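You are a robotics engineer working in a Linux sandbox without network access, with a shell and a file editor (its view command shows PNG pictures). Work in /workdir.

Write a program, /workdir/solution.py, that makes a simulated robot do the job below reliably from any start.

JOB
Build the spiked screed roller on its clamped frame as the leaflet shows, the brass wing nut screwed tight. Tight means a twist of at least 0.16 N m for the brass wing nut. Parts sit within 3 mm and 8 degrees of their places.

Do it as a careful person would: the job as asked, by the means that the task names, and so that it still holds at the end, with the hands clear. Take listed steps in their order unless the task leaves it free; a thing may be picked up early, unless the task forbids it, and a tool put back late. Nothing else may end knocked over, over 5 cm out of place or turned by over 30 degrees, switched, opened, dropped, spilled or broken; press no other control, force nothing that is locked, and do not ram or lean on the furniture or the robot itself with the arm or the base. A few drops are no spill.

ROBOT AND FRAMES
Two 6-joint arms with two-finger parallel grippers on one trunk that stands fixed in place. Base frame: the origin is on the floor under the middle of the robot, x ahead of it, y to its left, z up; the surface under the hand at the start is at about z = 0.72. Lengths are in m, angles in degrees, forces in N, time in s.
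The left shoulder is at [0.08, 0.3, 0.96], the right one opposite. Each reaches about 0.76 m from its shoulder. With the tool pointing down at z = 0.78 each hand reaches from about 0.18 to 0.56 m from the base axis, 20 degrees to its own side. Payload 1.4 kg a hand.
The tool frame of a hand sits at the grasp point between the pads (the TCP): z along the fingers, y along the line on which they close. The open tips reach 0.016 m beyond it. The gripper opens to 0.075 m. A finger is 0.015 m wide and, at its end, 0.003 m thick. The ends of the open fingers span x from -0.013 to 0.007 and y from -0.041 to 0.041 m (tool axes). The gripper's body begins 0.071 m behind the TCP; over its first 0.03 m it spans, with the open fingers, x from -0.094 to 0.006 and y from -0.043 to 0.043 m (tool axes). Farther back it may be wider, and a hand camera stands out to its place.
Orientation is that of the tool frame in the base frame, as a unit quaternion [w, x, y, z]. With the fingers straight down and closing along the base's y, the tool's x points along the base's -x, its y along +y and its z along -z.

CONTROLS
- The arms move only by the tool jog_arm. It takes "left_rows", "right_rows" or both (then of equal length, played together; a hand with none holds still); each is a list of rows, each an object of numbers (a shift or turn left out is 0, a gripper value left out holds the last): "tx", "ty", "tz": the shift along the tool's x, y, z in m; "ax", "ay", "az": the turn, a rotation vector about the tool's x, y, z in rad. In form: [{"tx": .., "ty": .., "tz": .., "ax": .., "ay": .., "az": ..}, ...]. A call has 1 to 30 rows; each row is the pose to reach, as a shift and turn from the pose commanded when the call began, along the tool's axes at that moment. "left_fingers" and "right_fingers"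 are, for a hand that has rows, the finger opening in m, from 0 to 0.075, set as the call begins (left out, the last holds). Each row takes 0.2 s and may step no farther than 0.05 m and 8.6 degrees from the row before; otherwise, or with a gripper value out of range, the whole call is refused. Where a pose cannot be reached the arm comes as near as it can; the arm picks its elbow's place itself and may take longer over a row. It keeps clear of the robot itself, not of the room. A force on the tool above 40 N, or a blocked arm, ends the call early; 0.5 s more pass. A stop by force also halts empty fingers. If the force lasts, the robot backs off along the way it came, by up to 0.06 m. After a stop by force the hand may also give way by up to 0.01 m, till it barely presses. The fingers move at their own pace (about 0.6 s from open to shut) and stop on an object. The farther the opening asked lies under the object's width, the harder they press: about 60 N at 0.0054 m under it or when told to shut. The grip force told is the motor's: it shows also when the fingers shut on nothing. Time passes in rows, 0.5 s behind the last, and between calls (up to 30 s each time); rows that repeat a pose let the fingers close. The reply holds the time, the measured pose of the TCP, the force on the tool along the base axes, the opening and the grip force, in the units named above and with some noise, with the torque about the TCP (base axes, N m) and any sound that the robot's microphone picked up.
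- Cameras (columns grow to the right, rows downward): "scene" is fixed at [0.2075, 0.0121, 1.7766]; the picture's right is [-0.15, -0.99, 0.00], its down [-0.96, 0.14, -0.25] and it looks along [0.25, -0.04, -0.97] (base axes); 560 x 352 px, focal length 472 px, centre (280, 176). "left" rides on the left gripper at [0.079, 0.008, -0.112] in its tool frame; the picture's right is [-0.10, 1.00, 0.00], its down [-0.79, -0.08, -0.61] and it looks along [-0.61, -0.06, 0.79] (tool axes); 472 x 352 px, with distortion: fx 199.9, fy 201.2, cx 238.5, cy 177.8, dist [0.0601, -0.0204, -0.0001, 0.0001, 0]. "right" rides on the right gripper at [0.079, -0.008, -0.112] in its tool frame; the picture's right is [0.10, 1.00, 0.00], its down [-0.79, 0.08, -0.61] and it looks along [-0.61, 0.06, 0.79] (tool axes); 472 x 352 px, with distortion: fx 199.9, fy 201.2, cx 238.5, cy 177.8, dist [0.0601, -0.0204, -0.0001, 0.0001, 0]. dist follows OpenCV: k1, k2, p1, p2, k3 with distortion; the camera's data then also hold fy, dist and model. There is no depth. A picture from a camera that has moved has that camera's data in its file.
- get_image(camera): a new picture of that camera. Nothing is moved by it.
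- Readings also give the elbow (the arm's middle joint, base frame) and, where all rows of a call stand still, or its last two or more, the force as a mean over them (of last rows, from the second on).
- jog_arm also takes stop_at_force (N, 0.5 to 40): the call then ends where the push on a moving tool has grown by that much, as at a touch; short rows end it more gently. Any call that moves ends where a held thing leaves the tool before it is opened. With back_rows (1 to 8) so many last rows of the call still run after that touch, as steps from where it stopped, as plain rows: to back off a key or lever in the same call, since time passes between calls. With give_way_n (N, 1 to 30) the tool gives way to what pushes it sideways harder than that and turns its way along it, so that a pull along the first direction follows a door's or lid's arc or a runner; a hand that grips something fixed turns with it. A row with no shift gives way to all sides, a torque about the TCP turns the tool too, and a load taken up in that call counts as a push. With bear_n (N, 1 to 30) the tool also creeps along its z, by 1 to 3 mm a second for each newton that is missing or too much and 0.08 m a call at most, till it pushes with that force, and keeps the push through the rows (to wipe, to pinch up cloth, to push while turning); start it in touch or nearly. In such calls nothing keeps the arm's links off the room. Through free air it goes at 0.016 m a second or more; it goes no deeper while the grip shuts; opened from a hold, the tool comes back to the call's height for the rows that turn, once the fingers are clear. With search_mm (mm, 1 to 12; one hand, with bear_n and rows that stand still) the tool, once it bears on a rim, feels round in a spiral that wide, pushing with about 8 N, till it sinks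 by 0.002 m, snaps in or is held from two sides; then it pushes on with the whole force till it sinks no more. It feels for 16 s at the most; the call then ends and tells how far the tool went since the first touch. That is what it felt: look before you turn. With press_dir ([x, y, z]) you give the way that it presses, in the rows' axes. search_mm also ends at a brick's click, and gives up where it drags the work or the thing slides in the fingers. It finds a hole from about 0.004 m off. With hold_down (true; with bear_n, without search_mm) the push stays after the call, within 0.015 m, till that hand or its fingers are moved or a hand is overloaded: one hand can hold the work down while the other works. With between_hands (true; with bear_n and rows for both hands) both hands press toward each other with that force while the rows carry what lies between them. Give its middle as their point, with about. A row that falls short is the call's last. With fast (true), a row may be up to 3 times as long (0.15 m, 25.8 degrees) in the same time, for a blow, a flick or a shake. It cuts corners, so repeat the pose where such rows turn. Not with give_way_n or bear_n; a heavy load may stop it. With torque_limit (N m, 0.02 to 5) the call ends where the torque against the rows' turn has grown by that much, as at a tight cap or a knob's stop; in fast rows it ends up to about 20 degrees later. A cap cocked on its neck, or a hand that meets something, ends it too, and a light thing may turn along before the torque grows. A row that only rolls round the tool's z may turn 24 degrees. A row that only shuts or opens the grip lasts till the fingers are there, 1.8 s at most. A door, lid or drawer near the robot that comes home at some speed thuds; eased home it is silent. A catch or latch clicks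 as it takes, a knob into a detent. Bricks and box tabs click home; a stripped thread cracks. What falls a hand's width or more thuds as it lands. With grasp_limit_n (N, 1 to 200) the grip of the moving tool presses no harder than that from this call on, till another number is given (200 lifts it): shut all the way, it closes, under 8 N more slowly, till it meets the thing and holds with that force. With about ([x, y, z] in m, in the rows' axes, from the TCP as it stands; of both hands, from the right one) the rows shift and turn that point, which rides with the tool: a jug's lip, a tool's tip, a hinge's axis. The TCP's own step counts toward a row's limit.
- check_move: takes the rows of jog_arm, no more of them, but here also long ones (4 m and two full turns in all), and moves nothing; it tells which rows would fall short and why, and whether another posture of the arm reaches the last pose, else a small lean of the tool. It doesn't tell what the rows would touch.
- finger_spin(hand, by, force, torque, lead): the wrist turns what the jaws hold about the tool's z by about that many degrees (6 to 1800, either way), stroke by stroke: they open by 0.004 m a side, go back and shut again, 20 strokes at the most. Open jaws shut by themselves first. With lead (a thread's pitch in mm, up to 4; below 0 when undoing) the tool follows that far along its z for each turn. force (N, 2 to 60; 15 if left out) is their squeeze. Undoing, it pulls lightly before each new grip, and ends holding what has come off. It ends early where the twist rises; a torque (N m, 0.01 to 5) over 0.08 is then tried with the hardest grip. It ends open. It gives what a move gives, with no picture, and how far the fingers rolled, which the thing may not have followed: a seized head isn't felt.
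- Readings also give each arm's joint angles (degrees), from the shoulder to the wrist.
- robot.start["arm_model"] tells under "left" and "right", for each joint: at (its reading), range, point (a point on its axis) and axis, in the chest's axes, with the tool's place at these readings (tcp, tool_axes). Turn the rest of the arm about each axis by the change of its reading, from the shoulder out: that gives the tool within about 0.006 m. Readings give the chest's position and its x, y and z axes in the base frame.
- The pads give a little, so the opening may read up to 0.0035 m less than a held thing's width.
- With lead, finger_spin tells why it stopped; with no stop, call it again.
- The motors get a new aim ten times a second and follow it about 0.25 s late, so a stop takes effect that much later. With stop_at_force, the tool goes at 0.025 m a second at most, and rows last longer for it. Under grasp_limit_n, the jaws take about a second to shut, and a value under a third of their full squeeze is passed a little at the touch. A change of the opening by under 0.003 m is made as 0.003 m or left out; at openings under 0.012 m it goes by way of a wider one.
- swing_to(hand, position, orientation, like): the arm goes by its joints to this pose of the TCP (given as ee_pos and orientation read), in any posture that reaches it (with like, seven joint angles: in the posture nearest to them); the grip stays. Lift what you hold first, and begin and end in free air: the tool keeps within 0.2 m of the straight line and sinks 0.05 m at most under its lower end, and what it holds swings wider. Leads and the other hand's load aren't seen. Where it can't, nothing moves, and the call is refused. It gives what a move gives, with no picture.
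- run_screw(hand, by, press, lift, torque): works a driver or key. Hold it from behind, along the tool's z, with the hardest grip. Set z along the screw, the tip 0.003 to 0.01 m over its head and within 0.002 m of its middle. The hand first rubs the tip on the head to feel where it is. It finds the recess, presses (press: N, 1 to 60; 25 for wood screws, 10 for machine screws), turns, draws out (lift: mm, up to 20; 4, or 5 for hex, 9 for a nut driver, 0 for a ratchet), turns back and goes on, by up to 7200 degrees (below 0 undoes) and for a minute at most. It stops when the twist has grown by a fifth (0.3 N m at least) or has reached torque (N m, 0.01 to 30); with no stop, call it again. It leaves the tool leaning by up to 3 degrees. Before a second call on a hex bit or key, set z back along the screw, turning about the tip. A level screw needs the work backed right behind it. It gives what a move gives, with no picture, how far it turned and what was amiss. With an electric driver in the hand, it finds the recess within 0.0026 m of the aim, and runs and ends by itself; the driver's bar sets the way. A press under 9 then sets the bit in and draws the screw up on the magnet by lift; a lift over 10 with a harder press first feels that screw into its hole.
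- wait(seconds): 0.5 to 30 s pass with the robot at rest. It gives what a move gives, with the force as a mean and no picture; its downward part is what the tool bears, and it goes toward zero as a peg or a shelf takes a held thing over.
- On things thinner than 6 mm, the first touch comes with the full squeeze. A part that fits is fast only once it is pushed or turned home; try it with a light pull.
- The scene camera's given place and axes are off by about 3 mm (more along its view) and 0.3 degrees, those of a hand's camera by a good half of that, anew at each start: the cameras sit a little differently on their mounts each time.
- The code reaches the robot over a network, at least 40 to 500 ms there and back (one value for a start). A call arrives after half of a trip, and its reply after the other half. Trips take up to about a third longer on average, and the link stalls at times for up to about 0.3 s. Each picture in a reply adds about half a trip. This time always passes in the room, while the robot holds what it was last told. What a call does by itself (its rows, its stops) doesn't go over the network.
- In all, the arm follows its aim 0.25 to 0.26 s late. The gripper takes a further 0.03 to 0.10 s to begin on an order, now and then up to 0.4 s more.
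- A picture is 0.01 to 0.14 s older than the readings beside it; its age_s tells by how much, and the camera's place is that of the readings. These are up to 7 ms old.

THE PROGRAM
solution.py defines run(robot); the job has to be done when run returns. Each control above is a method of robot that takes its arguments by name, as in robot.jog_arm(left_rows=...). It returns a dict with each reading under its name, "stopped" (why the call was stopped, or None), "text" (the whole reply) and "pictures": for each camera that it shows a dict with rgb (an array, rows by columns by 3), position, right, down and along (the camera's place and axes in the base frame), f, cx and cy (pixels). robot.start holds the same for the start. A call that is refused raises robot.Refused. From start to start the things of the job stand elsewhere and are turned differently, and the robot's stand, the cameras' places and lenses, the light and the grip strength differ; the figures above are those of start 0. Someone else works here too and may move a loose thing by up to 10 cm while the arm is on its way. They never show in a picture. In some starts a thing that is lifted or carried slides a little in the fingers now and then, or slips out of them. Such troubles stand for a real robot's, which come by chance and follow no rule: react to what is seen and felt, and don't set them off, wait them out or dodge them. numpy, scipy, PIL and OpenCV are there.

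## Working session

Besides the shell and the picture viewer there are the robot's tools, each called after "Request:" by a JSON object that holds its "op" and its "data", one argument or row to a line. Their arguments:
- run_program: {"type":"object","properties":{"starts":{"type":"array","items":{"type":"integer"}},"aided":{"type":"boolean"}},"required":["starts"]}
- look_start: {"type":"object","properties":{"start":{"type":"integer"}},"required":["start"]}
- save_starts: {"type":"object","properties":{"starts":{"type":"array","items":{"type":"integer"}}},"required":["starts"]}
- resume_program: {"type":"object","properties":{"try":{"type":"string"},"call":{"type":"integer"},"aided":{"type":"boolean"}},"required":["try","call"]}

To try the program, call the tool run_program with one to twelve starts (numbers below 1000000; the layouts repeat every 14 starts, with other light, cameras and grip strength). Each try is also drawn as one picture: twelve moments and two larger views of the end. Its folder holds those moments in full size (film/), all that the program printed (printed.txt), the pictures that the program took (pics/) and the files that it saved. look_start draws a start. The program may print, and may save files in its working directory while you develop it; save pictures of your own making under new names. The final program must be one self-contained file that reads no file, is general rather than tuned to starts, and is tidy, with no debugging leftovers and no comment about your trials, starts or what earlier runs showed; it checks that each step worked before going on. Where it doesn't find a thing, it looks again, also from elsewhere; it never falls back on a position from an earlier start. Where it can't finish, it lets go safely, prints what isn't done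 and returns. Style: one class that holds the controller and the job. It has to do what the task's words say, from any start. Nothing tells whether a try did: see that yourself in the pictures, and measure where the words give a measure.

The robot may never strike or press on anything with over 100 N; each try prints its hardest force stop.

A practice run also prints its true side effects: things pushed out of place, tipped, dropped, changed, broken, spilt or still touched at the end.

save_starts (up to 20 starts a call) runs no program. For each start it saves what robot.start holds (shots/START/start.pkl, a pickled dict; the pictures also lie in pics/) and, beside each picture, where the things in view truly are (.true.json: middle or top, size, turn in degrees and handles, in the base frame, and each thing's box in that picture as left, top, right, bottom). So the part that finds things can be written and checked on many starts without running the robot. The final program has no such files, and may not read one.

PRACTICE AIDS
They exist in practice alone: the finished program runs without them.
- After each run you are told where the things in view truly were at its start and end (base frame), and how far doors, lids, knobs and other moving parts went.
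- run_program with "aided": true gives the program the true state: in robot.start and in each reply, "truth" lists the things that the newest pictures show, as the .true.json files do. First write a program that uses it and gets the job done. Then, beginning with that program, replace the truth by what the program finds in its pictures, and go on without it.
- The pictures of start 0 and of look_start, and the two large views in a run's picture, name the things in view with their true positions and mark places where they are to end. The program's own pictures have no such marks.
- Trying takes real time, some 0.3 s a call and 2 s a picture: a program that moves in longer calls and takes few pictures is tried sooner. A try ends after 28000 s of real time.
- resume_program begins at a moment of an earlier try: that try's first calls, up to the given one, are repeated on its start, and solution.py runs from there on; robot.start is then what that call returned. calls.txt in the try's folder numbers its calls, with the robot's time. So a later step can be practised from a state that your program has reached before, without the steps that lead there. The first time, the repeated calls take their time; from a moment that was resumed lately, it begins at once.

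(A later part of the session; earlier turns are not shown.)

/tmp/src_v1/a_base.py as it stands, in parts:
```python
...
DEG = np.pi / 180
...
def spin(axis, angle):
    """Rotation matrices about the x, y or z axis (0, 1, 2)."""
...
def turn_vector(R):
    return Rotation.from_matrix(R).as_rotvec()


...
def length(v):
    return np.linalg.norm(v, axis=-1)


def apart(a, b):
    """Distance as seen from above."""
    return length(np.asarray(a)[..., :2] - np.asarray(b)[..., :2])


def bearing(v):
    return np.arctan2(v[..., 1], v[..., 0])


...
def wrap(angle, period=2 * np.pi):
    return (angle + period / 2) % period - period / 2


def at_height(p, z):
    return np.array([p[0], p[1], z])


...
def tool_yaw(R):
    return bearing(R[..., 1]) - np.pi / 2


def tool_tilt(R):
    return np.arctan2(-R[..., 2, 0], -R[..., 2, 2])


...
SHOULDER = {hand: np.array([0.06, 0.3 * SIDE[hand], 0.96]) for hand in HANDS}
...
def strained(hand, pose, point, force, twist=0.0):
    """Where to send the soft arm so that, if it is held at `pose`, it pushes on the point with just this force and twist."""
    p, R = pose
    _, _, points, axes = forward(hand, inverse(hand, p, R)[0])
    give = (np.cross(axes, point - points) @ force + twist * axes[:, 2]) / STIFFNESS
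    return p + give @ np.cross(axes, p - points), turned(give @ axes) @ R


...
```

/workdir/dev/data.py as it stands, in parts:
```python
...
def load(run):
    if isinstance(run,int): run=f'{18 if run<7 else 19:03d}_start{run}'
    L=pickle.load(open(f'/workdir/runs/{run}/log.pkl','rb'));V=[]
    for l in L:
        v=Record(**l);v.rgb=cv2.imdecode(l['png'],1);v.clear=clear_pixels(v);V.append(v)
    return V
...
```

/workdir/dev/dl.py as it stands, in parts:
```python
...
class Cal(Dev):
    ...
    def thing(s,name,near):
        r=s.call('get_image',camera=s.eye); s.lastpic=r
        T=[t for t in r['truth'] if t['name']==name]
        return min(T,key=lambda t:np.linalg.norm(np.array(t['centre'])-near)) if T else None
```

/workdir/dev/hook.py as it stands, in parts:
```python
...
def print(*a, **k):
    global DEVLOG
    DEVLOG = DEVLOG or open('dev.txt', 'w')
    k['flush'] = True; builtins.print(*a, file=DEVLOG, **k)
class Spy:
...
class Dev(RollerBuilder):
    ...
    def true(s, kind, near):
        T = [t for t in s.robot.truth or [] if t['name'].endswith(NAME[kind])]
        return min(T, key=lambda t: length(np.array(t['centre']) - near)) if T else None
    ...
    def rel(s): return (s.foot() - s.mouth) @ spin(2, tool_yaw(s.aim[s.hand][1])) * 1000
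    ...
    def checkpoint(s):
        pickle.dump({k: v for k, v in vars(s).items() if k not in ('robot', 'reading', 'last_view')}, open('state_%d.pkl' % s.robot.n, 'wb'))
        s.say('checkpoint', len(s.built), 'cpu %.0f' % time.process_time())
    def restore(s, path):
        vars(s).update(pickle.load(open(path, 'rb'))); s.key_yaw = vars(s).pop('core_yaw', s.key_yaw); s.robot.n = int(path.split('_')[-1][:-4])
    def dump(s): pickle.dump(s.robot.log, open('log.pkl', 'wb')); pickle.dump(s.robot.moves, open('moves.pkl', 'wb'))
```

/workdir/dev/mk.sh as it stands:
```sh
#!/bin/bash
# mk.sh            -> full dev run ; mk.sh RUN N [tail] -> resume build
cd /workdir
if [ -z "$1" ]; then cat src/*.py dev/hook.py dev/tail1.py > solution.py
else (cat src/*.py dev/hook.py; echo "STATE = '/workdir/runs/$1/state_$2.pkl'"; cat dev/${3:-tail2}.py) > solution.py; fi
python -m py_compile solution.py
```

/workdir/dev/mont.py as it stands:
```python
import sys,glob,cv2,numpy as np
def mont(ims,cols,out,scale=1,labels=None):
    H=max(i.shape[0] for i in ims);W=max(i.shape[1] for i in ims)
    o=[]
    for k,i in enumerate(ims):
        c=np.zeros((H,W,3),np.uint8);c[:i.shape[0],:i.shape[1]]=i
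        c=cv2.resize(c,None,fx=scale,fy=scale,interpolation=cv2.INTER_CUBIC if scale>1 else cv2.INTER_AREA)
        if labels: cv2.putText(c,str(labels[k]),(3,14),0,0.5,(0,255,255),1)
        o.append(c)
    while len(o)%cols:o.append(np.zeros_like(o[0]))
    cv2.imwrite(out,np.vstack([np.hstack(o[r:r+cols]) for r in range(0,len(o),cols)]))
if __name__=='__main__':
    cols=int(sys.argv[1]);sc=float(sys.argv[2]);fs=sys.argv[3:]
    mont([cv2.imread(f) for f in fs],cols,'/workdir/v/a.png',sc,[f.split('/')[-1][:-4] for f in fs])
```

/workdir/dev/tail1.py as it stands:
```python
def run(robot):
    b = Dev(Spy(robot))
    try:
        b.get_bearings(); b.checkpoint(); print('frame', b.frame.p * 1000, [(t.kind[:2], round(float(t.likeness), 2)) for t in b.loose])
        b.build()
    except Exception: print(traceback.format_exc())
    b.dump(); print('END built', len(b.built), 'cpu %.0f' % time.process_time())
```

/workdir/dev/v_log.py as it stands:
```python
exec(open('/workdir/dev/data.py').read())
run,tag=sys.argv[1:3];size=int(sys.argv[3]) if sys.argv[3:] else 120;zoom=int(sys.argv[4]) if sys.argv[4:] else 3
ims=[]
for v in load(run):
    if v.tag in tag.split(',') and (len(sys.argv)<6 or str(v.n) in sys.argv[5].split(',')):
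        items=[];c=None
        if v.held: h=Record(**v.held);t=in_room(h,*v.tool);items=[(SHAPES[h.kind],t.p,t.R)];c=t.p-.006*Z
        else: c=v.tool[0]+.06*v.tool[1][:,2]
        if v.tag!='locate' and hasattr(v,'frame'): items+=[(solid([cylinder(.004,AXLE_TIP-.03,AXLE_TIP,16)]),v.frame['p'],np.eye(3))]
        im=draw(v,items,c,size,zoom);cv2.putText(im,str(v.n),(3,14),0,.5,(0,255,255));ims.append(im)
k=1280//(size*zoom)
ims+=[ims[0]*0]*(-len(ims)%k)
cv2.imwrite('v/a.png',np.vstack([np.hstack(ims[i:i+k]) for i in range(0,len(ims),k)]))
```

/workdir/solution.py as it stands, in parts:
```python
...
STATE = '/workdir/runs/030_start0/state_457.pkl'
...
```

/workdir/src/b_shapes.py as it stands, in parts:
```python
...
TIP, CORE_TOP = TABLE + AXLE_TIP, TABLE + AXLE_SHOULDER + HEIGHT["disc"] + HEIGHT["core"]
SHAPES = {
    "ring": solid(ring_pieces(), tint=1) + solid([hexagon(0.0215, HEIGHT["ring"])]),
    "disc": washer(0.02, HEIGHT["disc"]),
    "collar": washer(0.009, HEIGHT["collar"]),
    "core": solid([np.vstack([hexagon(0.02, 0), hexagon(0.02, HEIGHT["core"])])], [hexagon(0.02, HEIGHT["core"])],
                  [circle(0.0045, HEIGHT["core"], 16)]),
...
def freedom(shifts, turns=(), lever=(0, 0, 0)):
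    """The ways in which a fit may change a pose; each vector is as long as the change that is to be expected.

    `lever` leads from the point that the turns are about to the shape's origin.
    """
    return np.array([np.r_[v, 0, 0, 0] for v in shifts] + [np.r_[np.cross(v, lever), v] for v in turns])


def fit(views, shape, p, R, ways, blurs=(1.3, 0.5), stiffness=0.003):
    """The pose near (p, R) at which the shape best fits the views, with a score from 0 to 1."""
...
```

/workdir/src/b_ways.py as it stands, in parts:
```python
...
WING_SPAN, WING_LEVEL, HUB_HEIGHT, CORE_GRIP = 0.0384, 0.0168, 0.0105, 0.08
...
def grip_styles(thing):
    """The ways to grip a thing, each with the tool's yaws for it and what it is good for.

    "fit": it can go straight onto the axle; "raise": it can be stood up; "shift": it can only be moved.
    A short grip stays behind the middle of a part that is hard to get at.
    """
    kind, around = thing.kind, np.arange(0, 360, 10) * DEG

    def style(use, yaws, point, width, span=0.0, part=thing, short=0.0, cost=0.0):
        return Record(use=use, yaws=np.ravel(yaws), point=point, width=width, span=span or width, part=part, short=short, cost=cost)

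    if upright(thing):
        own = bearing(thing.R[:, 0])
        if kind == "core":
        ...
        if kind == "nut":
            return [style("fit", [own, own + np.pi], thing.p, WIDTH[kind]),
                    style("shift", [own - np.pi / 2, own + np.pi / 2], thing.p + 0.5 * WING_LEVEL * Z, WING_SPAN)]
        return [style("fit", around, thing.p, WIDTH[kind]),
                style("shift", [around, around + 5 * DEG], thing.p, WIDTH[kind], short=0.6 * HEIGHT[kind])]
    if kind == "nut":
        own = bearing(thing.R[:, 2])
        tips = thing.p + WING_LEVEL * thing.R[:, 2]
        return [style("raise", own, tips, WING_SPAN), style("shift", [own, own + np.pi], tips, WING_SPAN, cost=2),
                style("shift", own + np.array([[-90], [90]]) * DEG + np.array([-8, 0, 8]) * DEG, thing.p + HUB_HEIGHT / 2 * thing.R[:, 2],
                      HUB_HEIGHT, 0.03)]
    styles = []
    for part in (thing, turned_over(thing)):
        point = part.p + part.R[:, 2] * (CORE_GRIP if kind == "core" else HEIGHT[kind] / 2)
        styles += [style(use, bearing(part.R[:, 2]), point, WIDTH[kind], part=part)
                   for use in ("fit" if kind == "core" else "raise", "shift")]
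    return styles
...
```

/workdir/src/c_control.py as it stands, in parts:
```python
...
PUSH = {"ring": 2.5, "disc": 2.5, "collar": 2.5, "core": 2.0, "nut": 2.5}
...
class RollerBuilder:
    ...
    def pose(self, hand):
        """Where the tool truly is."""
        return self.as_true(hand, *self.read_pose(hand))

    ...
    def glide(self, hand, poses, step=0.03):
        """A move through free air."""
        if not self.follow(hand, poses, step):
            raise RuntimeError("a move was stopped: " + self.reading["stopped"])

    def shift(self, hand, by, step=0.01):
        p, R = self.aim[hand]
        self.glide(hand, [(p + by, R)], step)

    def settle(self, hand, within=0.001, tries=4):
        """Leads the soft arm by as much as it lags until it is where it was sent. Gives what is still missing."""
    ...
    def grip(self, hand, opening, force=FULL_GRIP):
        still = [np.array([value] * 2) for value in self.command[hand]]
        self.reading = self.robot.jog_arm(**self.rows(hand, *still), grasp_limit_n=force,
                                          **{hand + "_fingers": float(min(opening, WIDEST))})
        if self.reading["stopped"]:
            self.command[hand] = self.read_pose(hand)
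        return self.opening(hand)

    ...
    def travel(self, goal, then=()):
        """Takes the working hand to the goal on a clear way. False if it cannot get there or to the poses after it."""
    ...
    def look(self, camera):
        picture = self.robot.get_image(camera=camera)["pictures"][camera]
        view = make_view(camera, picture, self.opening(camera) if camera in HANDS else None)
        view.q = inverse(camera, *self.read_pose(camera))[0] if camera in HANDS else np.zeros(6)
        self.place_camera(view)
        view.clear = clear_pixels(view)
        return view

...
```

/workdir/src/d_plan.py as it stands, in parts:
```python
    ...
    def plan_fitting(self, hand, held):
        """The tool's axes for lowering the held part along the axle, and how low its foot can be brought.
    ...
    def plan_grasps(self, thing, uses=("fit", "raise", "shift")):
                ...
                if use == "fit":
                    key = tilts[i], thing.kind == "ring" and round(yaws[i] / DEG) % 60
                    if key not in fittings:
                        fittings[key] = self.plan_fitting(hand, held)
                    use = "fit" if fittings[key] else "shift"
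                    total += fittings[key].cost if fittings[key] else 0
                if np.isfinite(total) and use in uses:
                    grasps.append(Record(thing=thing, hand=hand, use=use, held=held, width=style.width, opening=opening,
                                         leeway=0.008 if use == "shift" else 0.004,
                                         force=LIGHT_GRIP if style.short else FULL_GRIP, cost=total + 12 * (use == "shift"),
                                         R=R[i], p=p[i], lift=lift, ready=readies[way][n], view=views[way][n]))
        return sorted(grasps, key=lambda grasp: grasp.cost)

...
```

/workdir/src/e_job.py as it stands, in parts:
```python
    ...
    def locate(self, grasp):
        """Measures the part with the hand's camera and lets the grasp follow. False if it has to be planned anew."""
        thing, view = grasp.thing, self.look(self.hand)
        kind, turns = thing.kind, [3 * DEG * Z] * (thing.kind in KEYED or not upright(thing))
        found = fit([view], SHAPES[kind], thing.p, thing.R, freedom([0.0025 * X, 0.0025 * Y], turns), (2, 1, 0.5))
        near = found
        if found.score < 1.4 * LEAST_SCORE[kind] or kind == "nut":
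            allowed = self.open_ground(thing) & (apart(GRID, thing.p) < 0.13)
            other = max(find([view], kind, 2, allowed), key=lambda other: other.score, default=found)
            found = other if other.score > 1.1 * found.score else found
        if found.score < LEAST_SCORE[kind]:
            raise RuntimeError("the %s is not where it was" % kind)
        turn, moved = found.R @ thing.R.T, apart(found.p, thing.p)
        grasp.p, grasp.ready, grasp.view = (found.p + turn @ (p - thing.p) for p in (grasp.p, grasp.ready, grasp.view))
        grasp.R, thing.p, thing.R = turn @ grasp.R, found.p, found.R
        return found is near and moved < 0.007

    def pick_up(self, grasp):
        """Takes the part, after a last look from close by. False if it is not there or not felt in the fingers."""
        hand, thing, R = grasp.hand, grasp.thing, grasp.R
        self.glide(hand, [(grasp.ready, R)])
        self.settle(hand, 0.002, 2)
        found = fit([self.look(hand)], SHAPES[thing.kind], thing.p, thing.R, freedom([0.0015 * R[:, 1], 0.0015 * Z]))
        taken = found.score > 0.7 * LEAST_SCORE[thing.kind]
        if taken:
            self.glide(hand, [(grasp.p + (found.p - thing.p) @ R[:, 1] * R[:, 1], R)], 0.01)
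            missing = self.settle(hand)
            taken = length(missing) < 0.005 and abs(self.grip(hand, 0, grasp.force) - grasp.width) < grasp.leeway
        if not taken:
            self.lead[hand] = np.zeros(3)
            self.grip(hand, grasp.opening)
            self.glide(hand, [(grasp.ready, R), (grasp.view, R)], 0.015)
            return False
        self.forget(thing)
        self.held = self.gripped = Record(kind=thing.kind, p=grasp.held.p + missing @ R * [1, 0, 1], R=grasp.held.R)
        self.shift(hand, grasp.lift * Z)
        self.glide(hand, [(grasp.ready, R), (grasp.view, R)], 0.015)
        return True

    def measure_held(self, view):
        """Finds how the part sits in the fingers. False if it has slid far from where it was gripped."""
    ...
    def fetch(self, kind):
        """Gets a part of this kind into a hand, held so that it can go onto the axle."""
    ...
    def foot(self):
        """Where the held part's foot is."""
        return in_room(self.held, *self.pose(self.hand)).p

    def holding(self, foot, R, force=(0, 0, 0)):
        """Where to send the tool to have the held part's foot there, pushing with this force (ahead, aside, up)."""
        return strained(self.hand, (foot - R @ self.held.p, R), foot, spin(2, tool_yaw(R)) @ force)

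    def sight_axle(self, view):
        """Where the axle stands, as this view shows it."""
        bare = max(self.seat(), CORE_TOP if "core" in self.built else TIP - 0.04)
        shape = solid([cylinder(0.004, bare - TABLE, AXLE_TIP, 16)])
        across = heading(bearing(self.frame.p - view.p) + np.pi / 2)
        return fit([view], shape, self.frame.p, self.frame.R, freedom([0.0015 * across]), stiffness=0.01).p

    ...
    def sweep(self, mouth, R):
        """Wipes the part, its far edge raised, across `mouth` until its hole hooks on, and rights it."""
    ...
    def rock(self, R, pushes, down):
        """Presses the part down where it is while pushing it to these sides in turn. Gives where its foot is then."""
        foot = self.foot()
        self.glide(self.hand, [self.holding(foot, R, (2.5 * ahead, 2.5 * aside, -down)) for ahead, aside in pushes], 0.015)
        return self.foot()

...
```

```bash
cd /workdir; cat runs/033_start0/dev.txt; python dev/v_log.py 033_start0 trial 80 3
```

```text
[460 642s] approach nut right shift yaw 35 tilt -20 cost 14.0 [ 425.2 -369.4  728. ]
[461 642s] locate True score 0.49/0.49 moved [-0.9 -0.5  0. ] vs truth [-5.   1.3  0. ] tilt 90/90 dyaw -1
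[468 650s] picked close look 0.50 [ 0.  -0.8 -0.2] widths [0.0096] lead [ 0.6 -2.1  1.2]
[475 660s] set down nut [ 410.7 -310.9  728. ] lying
[478 665s] approach nut right raise yaw 6 tilt -20 cost 0.8 [ 410.7 -310.9  728. ]
[479 665s] locate True score 0.50/0.51 moved [-1.2 -0.6  0. ] vs truth [-4.2 -1.9  0. ] tilt 90/90 dyaw -9
  trial 0 0 (1, 30) missing [-0.8  0.1 -0.5] sank 4.0 moved [ 0.9 -0.6 -3.5] tilt -19.7 {'centre': [0.424, -0.308, 0.728], 'yaw': 106.0, 'tilt': 90, 'foot_top_z': [0.714, 0.741]}
   => w 0.0374 0.0368 {'centre': [0.421, -0.307, 0.748], 'yaw': 108.0, 'tilt': 90, 'foot_top_z': [0.735, 0.762]}
[495 683s] locate True score 0.50/0.51 moved [-1.1  0.3  0. ] vs truth [-3.5 -2.3  0. ] tilt 90/90 dyaw -8
[497 685s] approach nut right raise yaw 10 tilt -20 cost 0.4 [ 408.5 -311.5  728. ]
[498 685s] locate True score 0.50/0.50 moved [-0.2  0.6  0. ] vs truth [-3.8 -1.4  0. ] tilt 90/90 dyaw -8
  trial 0 0 (1, 200) missing [-0.8  0.3 -0.2] sank 3.4 moved [ 1.6  0.8 -3.2] tilt -19.6 {'centre': [0.422, -0.307, 0.728], 'yaw': 108.0, 'tilt': 90, 'foot_top_z': [0.714, 0.741]}
   => w 0.0371 0.0371 {'centre': [0.42, -0.305, 0.746], 'yaw': 110.0, 'tilt': 91, 'foot_top_z': [0.733, 0.76]}
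[511 699s] locate True score 0.46/0.48 moved [-0.8  0.5  0. ] vs truth [-4.  -2.7  0. ] tilt 90/90 dyaw -8
[513 701s] approach nut right raise yaw 12 tilt -20 cost 0.4 [ 407.3 -310.6  728. ]
[514 701s] locate True score 0.46/0.46 moved [0.1 2.1 0. ] vs truth [-3.9 -0.4  0. ] tilt 90/90 dyaw -7
  trial 0.002 0 (1, 200) missing [-0.8 -0.3 -0.4] sank 3.4 moved [ 2.4  1.5 -3. ] tilt -19.4 {'centre': [0.421, -0.305, 0.728], 'yaw': 110.0, 'tilt': 90, 'foot_top_z': [0.714, 0.741]}
   => w 0.0371 0.0371 {'centre': [0.418, -0.301, 0.744], 'yaw': 114.0, 'tilt': 90, 'foot_top_z': [0.731, 0.758]}
[530 719s] locate True score 0.46/0.48 moved [-3.7  2.   0. ] vs truth [-3.7 -2.5  0. ] tilt 90/90 dyaw -6
[532 720s] approach nut right raise yaw 18 tilt -20 cost 0.4 [ 402.9 -307.4  728. ]
[533 720s] locate True score 0.45/0.45 moved [0.4 0.9 0. ] vs truth [-3.5 -1.   0. ] tilt 90/90 dyaw -5
  trial -0.002 0 (1, 200) missing [0.7 0.2 1.4] sank 1.7 moved [ 0.6  0.4 -3.1] tilt -20.0 {'centre': [0.416, -0.301, 0.728], 'yaw': 114.0, 'tilt': 90, 'foot_top_z': [0.714, 0.741]}
   => w 0.0371 0.0371 {'centre': [0.413, -0.302, 0.745], 'yaw': 113.0, 'tilt': 90, 'foot_top_z': [0.732, 0.759]}
[548 737s] locate True score 0.45/0.45 moved [-1.1 -2.   0. ] vs truth [-3.3 -2.4  0. ] tilt 90/90 dyaw -5
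[550 739s] approach nut right raise yaw 18 tilt -20 cost 0.4 [ 402.7 -308.6  728. ]
[551 739s] locate True score 0.44/0.44 moved [-0.6  2.   0. ] vs truth [-3.9 -0.8  0. ] tilt 90/90 dyaw -7
  trial 0 0.003 (1, 200) missing [ 0.5 -0.2  0.7] sank 2.6 moved [ 3.1 -0.7 -3.3] tilt -19.4 {'centre': [0.415, -0.302, 0.728], 'yaw': 113.0, 'tilt': 90, 'foot_top_z': [0.714, 0.741]}
   => w 0.0371 0.0368 {'centre': [0.41, -0.302, 0.748], 'yaw': 114.0, 'tilt': 91, 'foot_top_z': [0.734, 0.762]}
[570 758s] locate True score 0.47/0.47 moved [-4.   0.6  0. ] vs truth [-4.  -1.3  0. ] tilt 90/90 dyaw -6
[572 760s] approach nut right raise yaw 17 tilt -20 cost 0.3 [ 397.5 -307.4  728. ]
[573 760s] locate True score 0.45/0.45 moved [0.2 1.5 0. ] vs truth [-3.9  0.   0. ] tilt 90/90 dyaw -7
  trial 0 -0.003 (1, 200) missing [ 0.2 -0.3  1.1] sank 1.8 moved [ 0.9  0.2 -2.9] tilt -19.8 {'centre': [0.411, -0.302, 0.728], 'yaw': 113.0, 'tilt': 90, 'foot_top_z': [0.714, 0.741]}
   => w 0.0371 0.0371 {'centre': [0.409, -0.3, 0.746], 'yaw': 114.0, 'tilt': 90, 'foot_top_z': [0.733, 0.76]}
[590 778s] locate True score 0.46/0.46 moved [-2.2  0.7  0. ] vs truth [-3.7 -1.8  0. ] tilt 90/90 dyaw -7
[592 780s] approach nut right raise yaw 17 tilt -20 cost 0.4 [ 394.8 -305.9  728. ]
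[593 780s] locate True score 0.44/0.46 moved [0.5 0.2 0. ] vs truth [-3.3 -1.3  0. ] tilt 90/90 dyaw -6
  trial 0 0.005 (1, 200) missing [-0.4  0.8 -0.2] sank 3.9 moved [ 0.8  0.9 -3.7] tilt -19.7 {'centre': [0.408, -0.3, 0.728], 'yaw': 114.0, 'tilt': 90, 'foot_top_z': [0.714, 0.741]}
   => w 0.0 0.0 {'centre': [0.362, -0.33, 0.728], 'yaw': -44.0, 'tilt': 90, 'foot_top_z': [0.714, 0.741]}
[608 797s] locate False score 0.02/0.59 moved [-34.   -9.3   0. ] vs truth [-3.9 -1.5  0. ] tilt 90/90 dyaw 1
[610 803s] approach nut right raise yaw -133 tilt -20 cost 3.8 [ 365.9 -325.1  728. ]
[611 803s] locate True score 0.50/0.50 moved [0.6 2.2 0. ] vs truth [4.8 1.9 0. ] tilt 90/90 dyaw 2
  trial 0 -0.005 (1, 200) missing [-0.4  0.3  1.3] sank 2.4 moved [ 0.8  1.2 -3.7] tilt -19.9 {'centre': [0.362, -0.33, 0.728], 'yaw': -44.0, 'tilt': 90, 'foot_top_z': [0.714, 0.741]}
   => w 0.0237 0.0134 {'centre': [0.355, -0.33, 0.747], 'yaw': -43.0, 'tilt': 62, 'foot_top_z': [0.724, 0.771]}
[628 822s] locate False score 0.20/0.61 moved [ 5.1 -5.1  4.2] vs truth [ 5.3  1.6 -0.1] tilt 120/120 dyaw -2
```

```bash
cd /workdir
python - <<'EOF'
import re
def sub(f,a,b):
    s=open(f).read(); assert a in s,(f,a); open(f,'w').write(s.replace(a,b))
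sub('src/b_ways.py','''    A short grip stays behind the middle of a part that is hard to get at.
''','''    A short grip stays behind the middle of a part that is hard to get at. A deep one has the fingertips on the table.
''')
sub('src/b_ways.py','''    def style(use, yaws, point, width, span=0.0, part=thing, short=0.0, cost=0.0):
        return Record(use=use, yaws=np.ravel(yaws), point=point, width=width, span=span or width, part=part, short=short, cost=cost)
''','''    def style(use, yaws, point, width, span=0.0, part=thing, short=0.0, deep=False, cost=0.0):
        return Record(use=use, yaws=np.ravel(yaws), point=point, width=width, span=span or width, part=part, short=short,
                      deep=deep, cost=cost)
''')
sub('src/b_ways.py','''style("raise", own, tips, WING_SPAN), style("shift", [own, own + np.pi], tips, WING_SPAN, cost=2),''','''style("raise", own, tips, WING_SPAN, deep=True), style("shift", [own, own + np.pi], tips, WING_SPAN, deep=True, cost=2),''')
sub('src/d_plan.py','leeway=0.008 if use == "shift" else 0.004,','leeway=0.008 if use == "shift" else 0.004, deep=style.deep,')
sub('src/e_job.py','''        found = fit([view], SHAPES[kind], thing.p, thing.R, freedom([0.0025 * X, 0.0025 * Y], turns), (2, 1, 0.5))
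''','''        turns += [12 * DEG * thing.R[:, 2]] * (kind == "nut" and abs(thing.R[2, 2]) < 0.2)
        found = fit([view], SHAPES[kind], thing.p, thing.R, freedom([0.0025 * X, 0.0025 * Y], turns), (2, 1, 0.5), 0.002)
''')
sub('src/e_job.py','''        turn, moved = found.R @ thing.R.T, apart(found.p, thing.p)
''','''        turn, moved = spin(2, turn_vector(found.R @ thing.R.T)[2]), apart(found.p, thing.p)
''')
sub('src/e_job.py','''            missing = self.settle(hand)
            taken = length(missing) < 0.005 and abs(self.grip(hand, 0, grasp.force) - grasp.width) < grasp.leeway
''','''            taken, p = length(self.settle(hand)) < 0.005, self.aim[hand][0]
        if taken:
            if grasp.deep:
                self.glide(hand, [strained(hand, (p - 0.003 * Z, R), p + 0.016 * R[:, 2], -Z)])
            missing = p - self.pose(hand)[0]
            taken = abs(self.grip(hand, 0, grasp.force) - grasp.width) < grasp.leeway
''')
sub('src/e_job.py','''        self.shift(hand, grasp.lift * Z)
        self.glide(hand, [(grasp.ready, R), (grasp.view, R)], 0.015)
''','''        self.glide(hand, [(p + grasp.lift * Z, R)], 0.01)
        self.glide(hand, [(grasp.ready, R), (grasp.view, R)], 0.015)
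''')
EOF
cat > dev/tail4.py <<'EOF'
def run(robot):
    b = Dev(Spy(robot)); b.restore(STATE)
    try:
        b.fetch('nut'); b.checkpoint()
        hand = b.hand; over = at_height(b.frame.p, TIP + 0.023); mid = bearing(b.frame.p - SHOULDER[hand])
        R0 = b.plan_fitting(hand, b.held).R
        for off, push, ahead, aside in [(o, f, a, s) for o, f in ((0, 2.5), (0, 1.5), (30, 2.0)) for a, s in ((0, 0), (0, 1.5), (0, -1.5), (0, 3), (0, -3), (3, 0), (-3, 0))]:
            R = spin(2, mid + off * DEG - tool_yaw(R0)) @ R0
            b.travel(b.holding(over, R)); b.settle(hand, 0.0015, 2); v = b.look(hand); b.measure_held(v); axle = b.sight_axle(v)
            PUSH['nut'] = push
            b.sweep(at_height(axle, TIP) + spin(2, tool_yaw(R)) @ [ahead / 1000, aside / 1000, 0], R); b.mouth = at_height(axle, TIP)
            b.look(hand); t = b.true('nut', b.mouth); r0 = b.rel()
            ends = [b.rock(R, [(0, s)], 2.5) for s in (.5, -.5)]
            print('   ###', off, push, ahead, aside, 'rel', r0, 'truth', t['centre'], t.get('tilt'), 'tug', (ends[0] - ends[1]) @ spin(2, tool_yaw(R)) * 1000, b.rel())
            p, R = b.pose(hand); b.glide(hand, [(p, R), (p + (TIP + 0.025 - b.foot()[2]) * Z, R)], 0.008)
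    except Exception: print(traceback.format_exc())
    b.dump()
EOF
dev/mk.sh 030_start0 457 tail4
```

```text
(no output)
```

Request:
{"op": "resume_program", "data": {
  "try": "030_start0",
  "call": 457,
  "aided": true
}}

```text
start 0: the program ran to its end; ended at 642 s after 4 calls; force stops 0; side effects: none; picture: runs/034_start0/film.png
truly, at the start (base frame, m): six-sided core middle [0.508, -0.156, 0.798], turned -96.0 degrees; spike ring middle [0.308, -0.086, 0.728], turned 174.0 degrees; spike ring middle [0.394, -0.1, 0.728], turned -7.0 degrees; spike ring middle [0.439, 0.061, 0.728], turned -27.0 degrees; spike ring middle [0.443, 0.186, 0.728], turned -119.0 degrees; spike ring middle [0.33, 0.232, 0.728], turned 45.0 degrees; spike ring middle [0.539, 0.131, 0.728], turned -2.0 degrees; spike ring middle [0.633, 0.009, 0.728], turned 121.0 degrees; spike ring middle [0.645, 0.155, 0.728], turned -83.0 degrees; end disc middle [0.574, -0.259, 0.726], turned 6.0 degrees; end disc middle [0.433, -0.184, 0.726], turned 179.0 degrees; steel collar middle [0.424, -0.308, 0.725], turned -45.0 degrees; brass wing nut middle [0.434, -0.378, 0.728], turned 26.0 degrees; square walnut block middle [0.413, 0.342, 0.73], turned -91.0 degrees; short walnut block middle [0.343, 0.325, 0.73], turned -91.0 degrees; short walnut block middle [0.483, 0.325, 0.73], turned -89.0 degrees
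truly, at the end (base frame, m): spike ring middle [0.458, -0.05, 0.814], turned 118.0 degrees; spike ring middle [0.458, -0.05, 0.782], turned -2.0 degrees; spike ring middle [0.458, -0.05, 0.798], turned -2.0 degrees; spike ring middle [0.458, -0.05, 0.845], turned -122.0 degrees; spike ring middle [0.458, -0.05, 0.861], turned -2.0 degrees; spike ring middle [0.458, -0.05, 0.829], turned -2.0 degrees; spike ring middle [0.458, -0.051, 0.893], turned 118.0 degrees; spike ring middle [0.458, -0.05, 0.877], turned -122.0 degrees; end disc middle [0.458, -0.05, 0.768], turned 42.0 degrees; end disc middle [0.458, -0.05, 0.908], turned 136.0 degrees; steel collar middle [0.458, -0.05, 0.919], turned 51.0 degrees; brass wing nut middle [0.434, -0.378, 0.728], turned 26.0 degrees; oak sample middle [0.568, -0.425, 0.728], turned -3.0 degrees; blue mailer left inner wall middle [0.396, -0.514, 0.721], turned to -0.0 degrees (shut 90.0, open 0.0); walnut sample middle [0.578, -0.5, 0.728], turned -2.0 degrees; peg block middle [0.506, -0.156, 0.74], turned -96.0 degrees
truly, parts that move: blue mailer left inner wall turns from 90 (shut) to 0 (open) degrees: -0 at the start, -0 to -0 on the way, -0 at the end; blue mailer left wall top turns from 90 (shut) to 0 (open) degrees: -0 at the start, -0 to -0 on the way, -0 at the end
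```

```bash
cd /workdir; grep -v "sweep nut\|\] held" runs/034_start0/dev.txt; grep "held\|SLID" runs/034_start0/dev.txt | sed -n '1,3p;$p'
```

```text
[460 642s] approach nut right shift yaw 35 tilt -20 cost 14.0 [ 425.2 -369.4  728. ]
Traceback (most recent call last):
  File "solution.py", line 1649, in locate
    try: r = RollerBuilder.locate(s, g); return r
             ~~~~~~~~~~~~~~~~~~~~^^^^^^
  File "solution.py", line 1261, in locate
    turns += [12 * DEG * thing.R[:, 2]] * (kind == "nut" and abs(thing.R[2, 2]) < 0.2)
             ~~~~~~~~~~~~~~~~~~~~~~~~~~~^~~~~~~~~~~~~~~~~~~~~~~~~~~~~~~~~~~~~~~~~~~~~~
TypeError: can't multiply sequence by non-int of type 'numpy.bool'

During handling of the above exception, another exception occurred:

Traceback (most recent call last):
  File "solution.py", line 1700, in run
    b.fetch('nut'); b.checkpoint()
    ~~~~~~~^^^^^^^
  File "solution.py", line 1349, in fetch
    if not self.locate(grasp):
           ~~~~~~~~~~~^^^^^^^
  File "solution.py", line 1650, in locate
    finally: s.say('locate', r, 'score %.2f/%.2f moved' % (FITS[0][2].score, max(f[2].score for f in FITS)), (thing.p - p) @ spin(2, tool_yaw(s.aim[s.hand][1])) * 1000, s.versus(thing, s.aim[s.hand][1]))
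                                                           ~~~~^^^
IndexError: list index out of range
```

```bash
cd /workdir; cat > dev/sub.py <<'EOF'
def sub(f,a,b):
    f='/workdir/'+f; s=open(f).read(); assert s.count(a)==1,(f,s.count(a),a); open(f,'w').write(s.replace(a,b))
EOF
python - <<'EOF'
import sys; sys.path[:0]=['dev']; from sub import sub
sub('src/e_job.py','''        turns += [12 * DEG * thing.R[:, 2]] * (kind == "nut" and abs(thing.R[2, 2]) < 0.2)
''','''        if kind == "nut" and abs(thing.R[2, 2]) < 0.2:
            turns.append(12 * DEG * thing.R[:, 2])
''')
EOF
dev/mk.sh 030_start0 457 tail4; python -m pyflakes solution.py 2>&1 | head
```

```text
python3.13: No module named pyflakes
```

Request:
{"op": "resume_program", "data": {
  "try": "030_start0",
  "call": 457,
  "aided": true
}}

```text
start 0: the program ran to its end; ended at 1031 s after 289 calls; force stops 0; side effects: sr nut is still touched; picture: runs/035_start0/film.png
truly, at the start (base frame, m): six-sided core middle [0.508, -0.156, 0.798], turned -96.0 degrees; spike ring middle [0.308, -0.086, 0.728], turned 174.0 degrees; spike ring middle [0.394, -0.1, 0.728], turned -7.0 degrees; spike ring middle [0.439, 0.061, 0.728], turned -27.0 degrees; spike ring middle [0.443, 0.186, 0.728], turned -119.0 degrees; spike ring middle [0.33, 0.232, 0.728], turned 45.0 degrees; spike ring middle [0.539, 0.131, 0.728], turned -2.0 degrees; spike ring middle [0.633, 0.009, 0.728], turned 121.0 degrees; spike ring middle [0.645, 0.155, 0.728], turned -83.0 degrees; end disc middle [0.574, -0.259, 0.726], turned 6.0 degrees; end disc middle [0.433, -0.184, 0.726], turned 179.0 degrees; steel collar middle [0.424, -0.308, 0.725], turned -45.0 degrees; brass wing nut middle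 [0.434, -0.378, 0.728], turned 26.0 degrees; square walnut block middle [0.413, 0.342, 0.73], turned -91.0 degrees; short walnut block middle [0.343, 0.325, 0.73], turned -91.0 degrees; short walnut block middle [0.483, 0.325, 0.73], turned -89.0 degrees
truly, at the end (base frame, m): spike ring middle [0.458, -0.05, 0.814], turned 118.0 degrees; spike ring middle [0.458, -0.05, 0.782], turned -2.0 degrees; spike ring middle [0.458, -0.05, 0.798], turned -2.0 degrees; spike ring middle [0.458, -0.05, 0.845], turned -122.0 degrees; spike ring middle [0.458, -0.05, 0.861], turned -2.0 degrees; spike ring middle [0.458, -0.05, 0.829], turned -2.0 degrees; spike ring middle [0.458, -0.05, 0.893], turned 118.0 degrees; spike ring middle [0.458, -0.05, 0.877], turned -122.0 degrees; end disc middle [0.458, -0.05, 0.908], turned 135.0 degrees; steel collar middle [0.458, -0.051, 0.919], turned 45.0 degrees; brass wing nut middle [0.443, -0.037, 0.966], turned 42.0 degrees; peg block middle [0.506, -0.156, 0.74], turned -96.0 degrees; long walnut block middle [0.343, 0.445, 0.73], turned -90.0 degrees; long walnut block middle [0.413, 0.445, 0.73], turned -89.0 degrees; roller leaflet middle [0.802, 0.026, 0.853], turned -91.0 degrees; short walnut block middle [0.343, 0.325, 0.73], turned -91.0 degrees
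truly, parts that move: blue mailer left inner wall turns from 90 (shut) to 0 (open) degrees: -0 at the start, -0 to -0 on the way, -0 at the end; blue mailer left wall top turns from 90 (shut) to 0 (open) degrees: -0 at the start, -0 to -0 on the way, -0 at the end; blue mailer left outer wall turns from 90 (shut) to 0 (open) degrees: -0 at the start, -0 to -0 on the way, -0 at the end; blue mailer left back ear turns from 90 (shut) to 0 (open) degrees: 0 at the start, 0 to 0 on the way, 0 at the end
```

```bash
cd /workdir; grep -v "sweep nut\|\] held" runs/035_start0/dev.txt; grep "held\|SLID" runs/035_start0/dev.txt | sed -n '1,3p;$p'
```

```text
[460 642s] approach nut right shift yaw 35 tilt -20 cost 14.0 [ 425.2 -369.4  728. ]
[461 642s] locate True score 0.49/0.49 moved [-0.9 -0.8  0. ] vs truth [-5.1  1.   0. ] tilt 90/90 dyaw -1
[469 651s] picked close look 0.49 [ 0.  -0.3  0.2] widths [0.0122] lead [-0.2 -0.8 -0.6]
[475 660s] set down nut [ 410.4 -310.7  728. ] lying
[478 665s] approach nut right raise yaw 6 tilt -20 cost 0.8 [ 410.4 -310.7  728. ]
[479 665s] locate True score 0.44/0.44 moved [-0.4 -1.2  0. ] vs truth [-3.6 -2.1  0.2] tilt 89/90 dyaw 2
[490 678s] picked close look 0.57 [-0.   0.5  0.7] widths [0.0374] lead [ 1.2 -0.3  1. ]
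[498 695s] set down nut [ 421.8 -336.4  720. ] upright
[501 700s] approach nut right fit yaw 31 tilt 35 cost 1.9 [ 421.8 -336.4  720. ]
[502 700s] locate True score 0.45/0.49 moved [0.5 2.5 0. ] vs truth [-2.8 -0.7  0.5] tilt 0/0 dyaw 5
[509 708s] picked close look 0.48 [ 0.  -0.2  0.6] widths [0.0147] lead [-0.1 -0.8 -0.3]
[509 708s] checkpoint 12 cpu 10
   ### 0 2.5 0 0 rel [-2.   0.1 -1.5] truth [0.458, -0.05, 0.944] 0 tug [0.2 4.2 0.5] [-2.5 -2.5 -1.6]
   ### 0 2.5 0 1.5 rel [ 8.1  3.1 -4.4] truth [0.465, -0.041, 0.941] 2 tug [-0.5  4.8  0.9] [ 8.7  7.4 -9.3]
   ### 0 2.5 0 -1.5 rel [ 8.3 -0.5 -0.9] truth [0.469, -0.047, 0.944] 2 tug [0.4 6.7 0.2] [ 8.4 -4.1 -1.3]
   ### 0 2.5 0 3 rel [ 6.8  4.8 -6.7] truth [0.463, -0.04, 0.939] 2 tug [0.3 9.9 1.8] [  8.8  -0.3 -11.3]
   ### 0 2.5 0 -3 rel [ 9.  -1.7 -1.3] truth [0.469, -0.046, 0.944] 2 tug [-1.1  7.7  0.2] [10.  -7.6 -1.7]
   ### 0 2.5 3 0 rel [ 8.9  1.2 -8. ] truth [0.466, -0.042, 0.937] 1 tug [-0.5  5.1 -0.1] [  9.8   0.6 -11.2]
   ### 0 2.5 -3 0 rel [ 5.4  0.1 -0.1] truth [0.465, -0.044, 0.945] 3 tug [ 0.1  6.6 -0.4] [ 5.2 -2.7 -0.1]
[589 817s] SLID ['0.27', '0.39'] change [-5.6 -0.7  1.6] [-0.  20.6 -0.4] vs truth [-7.1  0.2  2.4] tilt 21/4 dyaw 20
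   ### 0 1.5 0 0 rel [ 2.2 -0.1 -5.7] truth [0.466, -0.042, 0.938] 3 tug [-0.3  6.5  1.5] [  2.7  -2.4 -10.3]
[601 832s] SLID ['0.25', '0.37'] change [-0.2 -1.4 -0.1] [-0.  16.3 -3.4] vs truth [-3.1 -3.1  0.5] tilt 17/4 dyaw 17
   ### 0 1.5 0 1.5 rel [ 3.8  1.2 -1. ] truth [0.464, -0.045, 0.945] 3 tug [0.2 7.5 0.2] [ 3.5 -3.5 -1.1]
[613 848s] SLID ['0.21', '0.41'] change [-1.2 -2.1  0.5] [-0.1 16.8 -4.2] vs truth [-3.8 -1.3  0.6] tilt 18/4 dyaw 16
   ### 0 1.5 0 -1.5 rel [ 6.5 -1.  -3.1] truth [0.467, -0.043, 0.942] 2 tug [-0.4  8.1  2. ] [ 6.6 -3.5 -9.7]
[623 862s] SLID ['0.27', '0.37'] change [ 0.2 -2.1 -0.7] [-0.  16.2 -3.9] vs truth [-3.1 -1.4 -0.6] tilt 17/4 dyaw 16
   ### 0 1.5 0 3 rel [ 2.4  6.2 -2. ] truth [0.457, -0.039, 0.945] 3 tug [7.1 4.3 8.4] [-14.5  10.3 -20.9]
   ### 0 1.5 0 -3 rel [ 7.7 -2.1 -1. ] truth [0.47, -0.047, 0.943] 2 tug [0.  6.7 0.3] [ 8.2 -6.8 -1.9]
[646 893s] SLID ['0.22', '0.32'] change [-1.7 -1.1 -0.1] [-0.  18.8 -2. ] vs truth [-4.  -0.9 -0.2] tilt 19/4 dyaw 18
   ### 0 1.5 3 0 rel [ 6.2  2.  -5.5] truth [0.465, -0.041, 0.94] 3 tug [-0.2  7.4  3.2] [  6.6  -0.8 -11.7]
   ### 0 1.5 -3 0 rel [1.7 0.2 0.2] truth [0.463, -0.047, 0.945] 3 tug [ 0.4  7.4 -0.2] [ 1.5 -2.8  0.4]
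   ### 30 2.0 0 0 rel [ 6.   2.  -7.6] truth [0.46, -0.039, 0.937] 4 tug [1.  5.  0.5] [ 6.3  0.1 -9.2]
   ### 30 2.0 0 1.5 rel [ 5.7  3.8 -5.2] truth [0.46, -0.038, 0.939] 4 tug [1.2 4.6 2.2] [ 6.3  2.1 -8.9]
   ### 30 2.0 0 -1.5 rel [-3.7  0.5 -1.2] truth [0.458, -0.05, 0.944] 0 tug [ 1.4  3.  -0.2] [-5.3 -1.9 -0.9]
   ### 30 2.0 0 3 rel [ 6.1  4.8 -5.3] truth [0.457, -0.037, 0.939] 3 tug [1.5 3.8 1.4] [ -1.8  15.2 -20. ]
[714 985s] SLID ['0.31', '0.53'] change [ 2.4 -3.2 -1.4] [-0.   7.9 -4.8] vs truth [-2.7 -1.4 -1.1] tilt 8/2 dyaw 15
   ### 30 2.0 0 -3 rel [ 4.9 -2.1 -1.7] truth [0.463, -0.045, 0.945] 3 tug [0.4 5.7 0.3] [ 5.  -5.5 -2.2]
   ### 30 2.0 3 0 rel [ 6.5  2.2 -7.5] truth [0.461, -0.039, 0.936] 3 tug [1.1 3.9 0.1] [ 6.1  0.3 -8.2]
   ### 30 2.0 -3 0 rel [ 5.2  3.3 -4. ] truth [0.458, -0.039, 0.94] 3 tug [2.8 0.5 5.8] [ -1.8  16.  -19.2]
[491 678s] held ['0.50'] change [0.  1.4 0.3] [-0.2 -0.  -0. ] vs truth [-2.8 -1.8  1.2] tilt 90/90 dyaw 2
[512 712s] held ['0.48'] change [ 0.  -0.8  1.3] [ 0.   0.  -2.5] vs truth [-2.6  0.1 -0.1] tilt 0/1 dyaw 7
[524 728s] held ['0.35', '0.31'] change [ 0.  -2.2  0.9] [-0.  -0.  -2.1] vs truth [-4.  -1.4  1.3] tilt 1/1 dyaw 19
[738 1016s] held ['0.40'] change [ 0.  -2.9  0.9] [-0.   0.  -4.5] vs truth [-7.3 -2.4  2.1] tilt 1/2 dyaw 16
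```

```bash
cd /workdir; python - <<'EOF'
exec(open('/workdir/dev/data.py').read())
print([v.n for v in load('035_start0') if v.tag=='run'][:16])
EOF
python dev/v_log.py 035_start0 run 70 6 512,516,524,528,535,539,546,550,557
```

```text
[512, 517, 524, 528, 534, 537, 544, 549, 557, 561, 568, 572, 579, 583, 589, 594]
```

View /workdir/v/a.png

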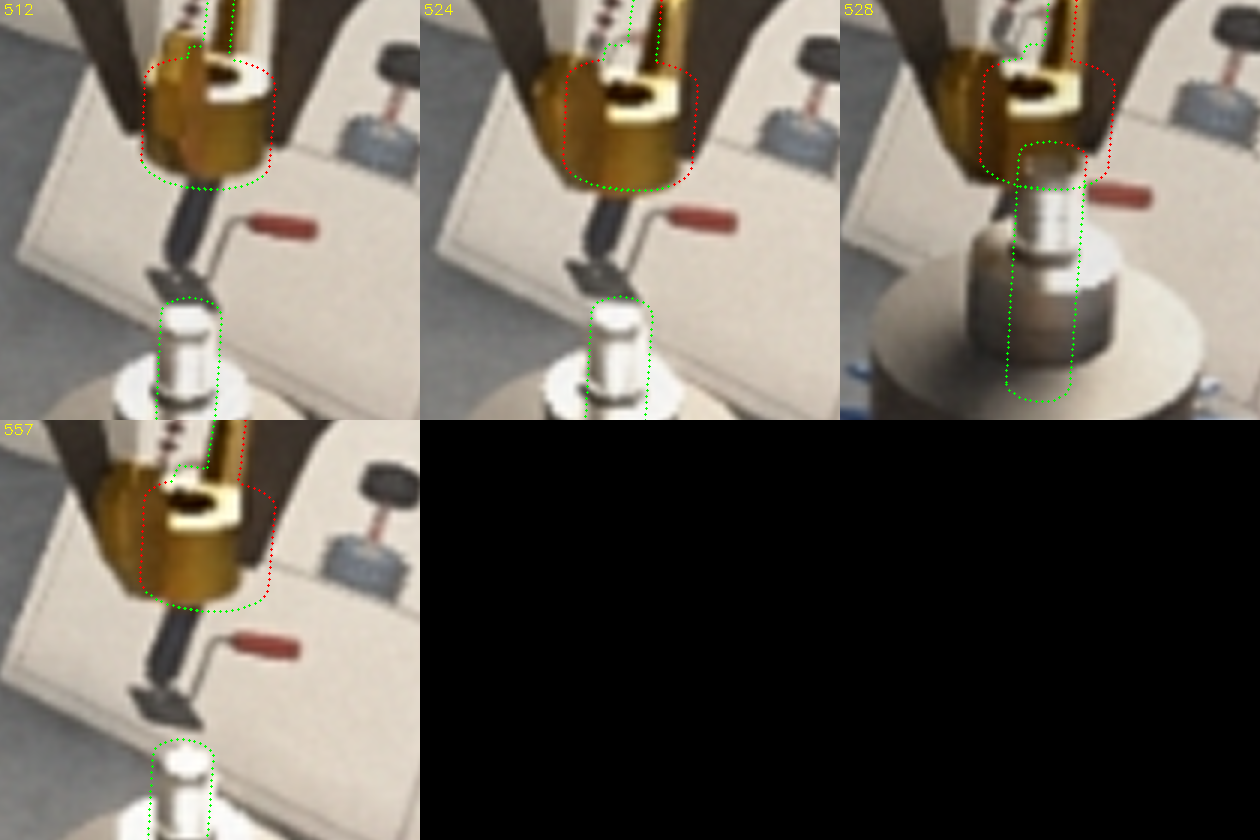

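```bash
cd /workdir; python - <<'EOF'
exec(open('/workdir/dev/data.py').read())
for v in [v for v in load('035_start0') if v.n>500][:12]:
    t=[t for t in v.truth if t['name'].endswith('nut')][0];p,R=v.tool
    print(v.n,v.tag,'w',v.opening,'m %.0f'%wrap(t['yaw']-tool_yaw(R)/DEG,180),'tilt',t.get('tilt'),'rel',(np.array(t['centre'])-p)@spin(2,tool_yaw(R))*1000, 'tooltilt %.0f'%(tool_tilt(R)/DEG))
for run in ('030_start0',):
  for v in [v for v in load(run) if v.n>495][:12]:
    t=[t for t in v.truth if t['name'].endswith('nut')][0];p,R=v.tool
    print(v.n,v.tag,'w',v.opening,'m %.0f'%wrap(t['yaw']-tool_yaw(R)/DEG,180),'tilt',t.get('tilt'),'rel',(np.array(t['centre'])-p)@spin(2,tool_yaw(R))*1000, 'tooltilt %.0f'%(tool_tilt(R)/DEG))
EOF
```

```text
502 locate w 0.0291 m -17 tilt 0 rel [ 41.11   2.91 -87.61] tooltilt 35
504 pick_up w 0.0291 m -5 tilt 0 rel [  8.75   1.18 -35.81] tooltilt 35
512 run w 0.0144 m -9 tilt 1 rel [ 9.35 -0.78 -6.26] tooltilt 35
517 run w 0.0138 m -20 tilt 0 rel [11.21 -0.18 -6.49] tooltilt 34
524 run w 0.0138 m -21 tilt 1 rel [10.61 -0.81 -8.11] tooltilt 34
528 run w 0.0138 m -21 tilt 2 rel [12.29 -0.19 -6.84] tooltilt 36
534 run w 0.0138 m -21 tilt 1 rel [11.73  1.03 -8.59] tooltilt 35
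537 run w 0.0138 m -21 tilt 2 rel [12.24  0.53 -7.19] tooltilt 36
544 run w 0.0138 m -21 tilt 1 rel [11.01  0.01 -8.92] tooltilt 34
549 run w 0.0138 m -21 tilt 2 rel [12.42  0.13 -7.16] tooltilt 36
557 run w 0.0138 m -21 tilt 1 rel [11.5   0.97 -7.79] tooltilt 35
561 run w 0.0138 m -21 tilt 2 rel [12.31 -0.49 -6.33] tooltilt 36
498 locate w 0.0288 m 0 tilt 0 rel [ 39.09   1.29 -86.19] tooltilt 40
501 pick_up w 0.0288 m 1 tilt 0 rel [  7.7    3.68 -31.91] tooltilt 40
512 line_up w 0.0147 m 1 tilt 0 rel [ 9.02 -3.87 -5.51] tooltilt 40
521 line_up w 0.0144 m -11 tilt 9 rel [12.28 -2.81 -5.25] tooltilt 40
531 locate w 0.0285 m -12 tilt 0 rel [ 37.75  -5.84 -85.57] tooltilt 35
534 pick_up w 0.0285 m -1 tilt 0 rel [  8.77  -3.54 -32.23] tooltilt 35
543 line_up w 0.0147 m -1 tilt 0 rel [ 7.8  -3.46 -5.71] tooltilt 35
554 line_up w 0.0147 m -2 tilt 1 rel [ 9.49 -2.15 -5.16] tooltilt 35
566 inspect w 0.0282 m -67 tilt 0 rel [ 71.02  -1.69 -54.31] tooltilt 35
729 inspect w 0.0557 m 50 tilt 0 rel [ 71.84  -1.1  -51.51] tooltilt 35
```

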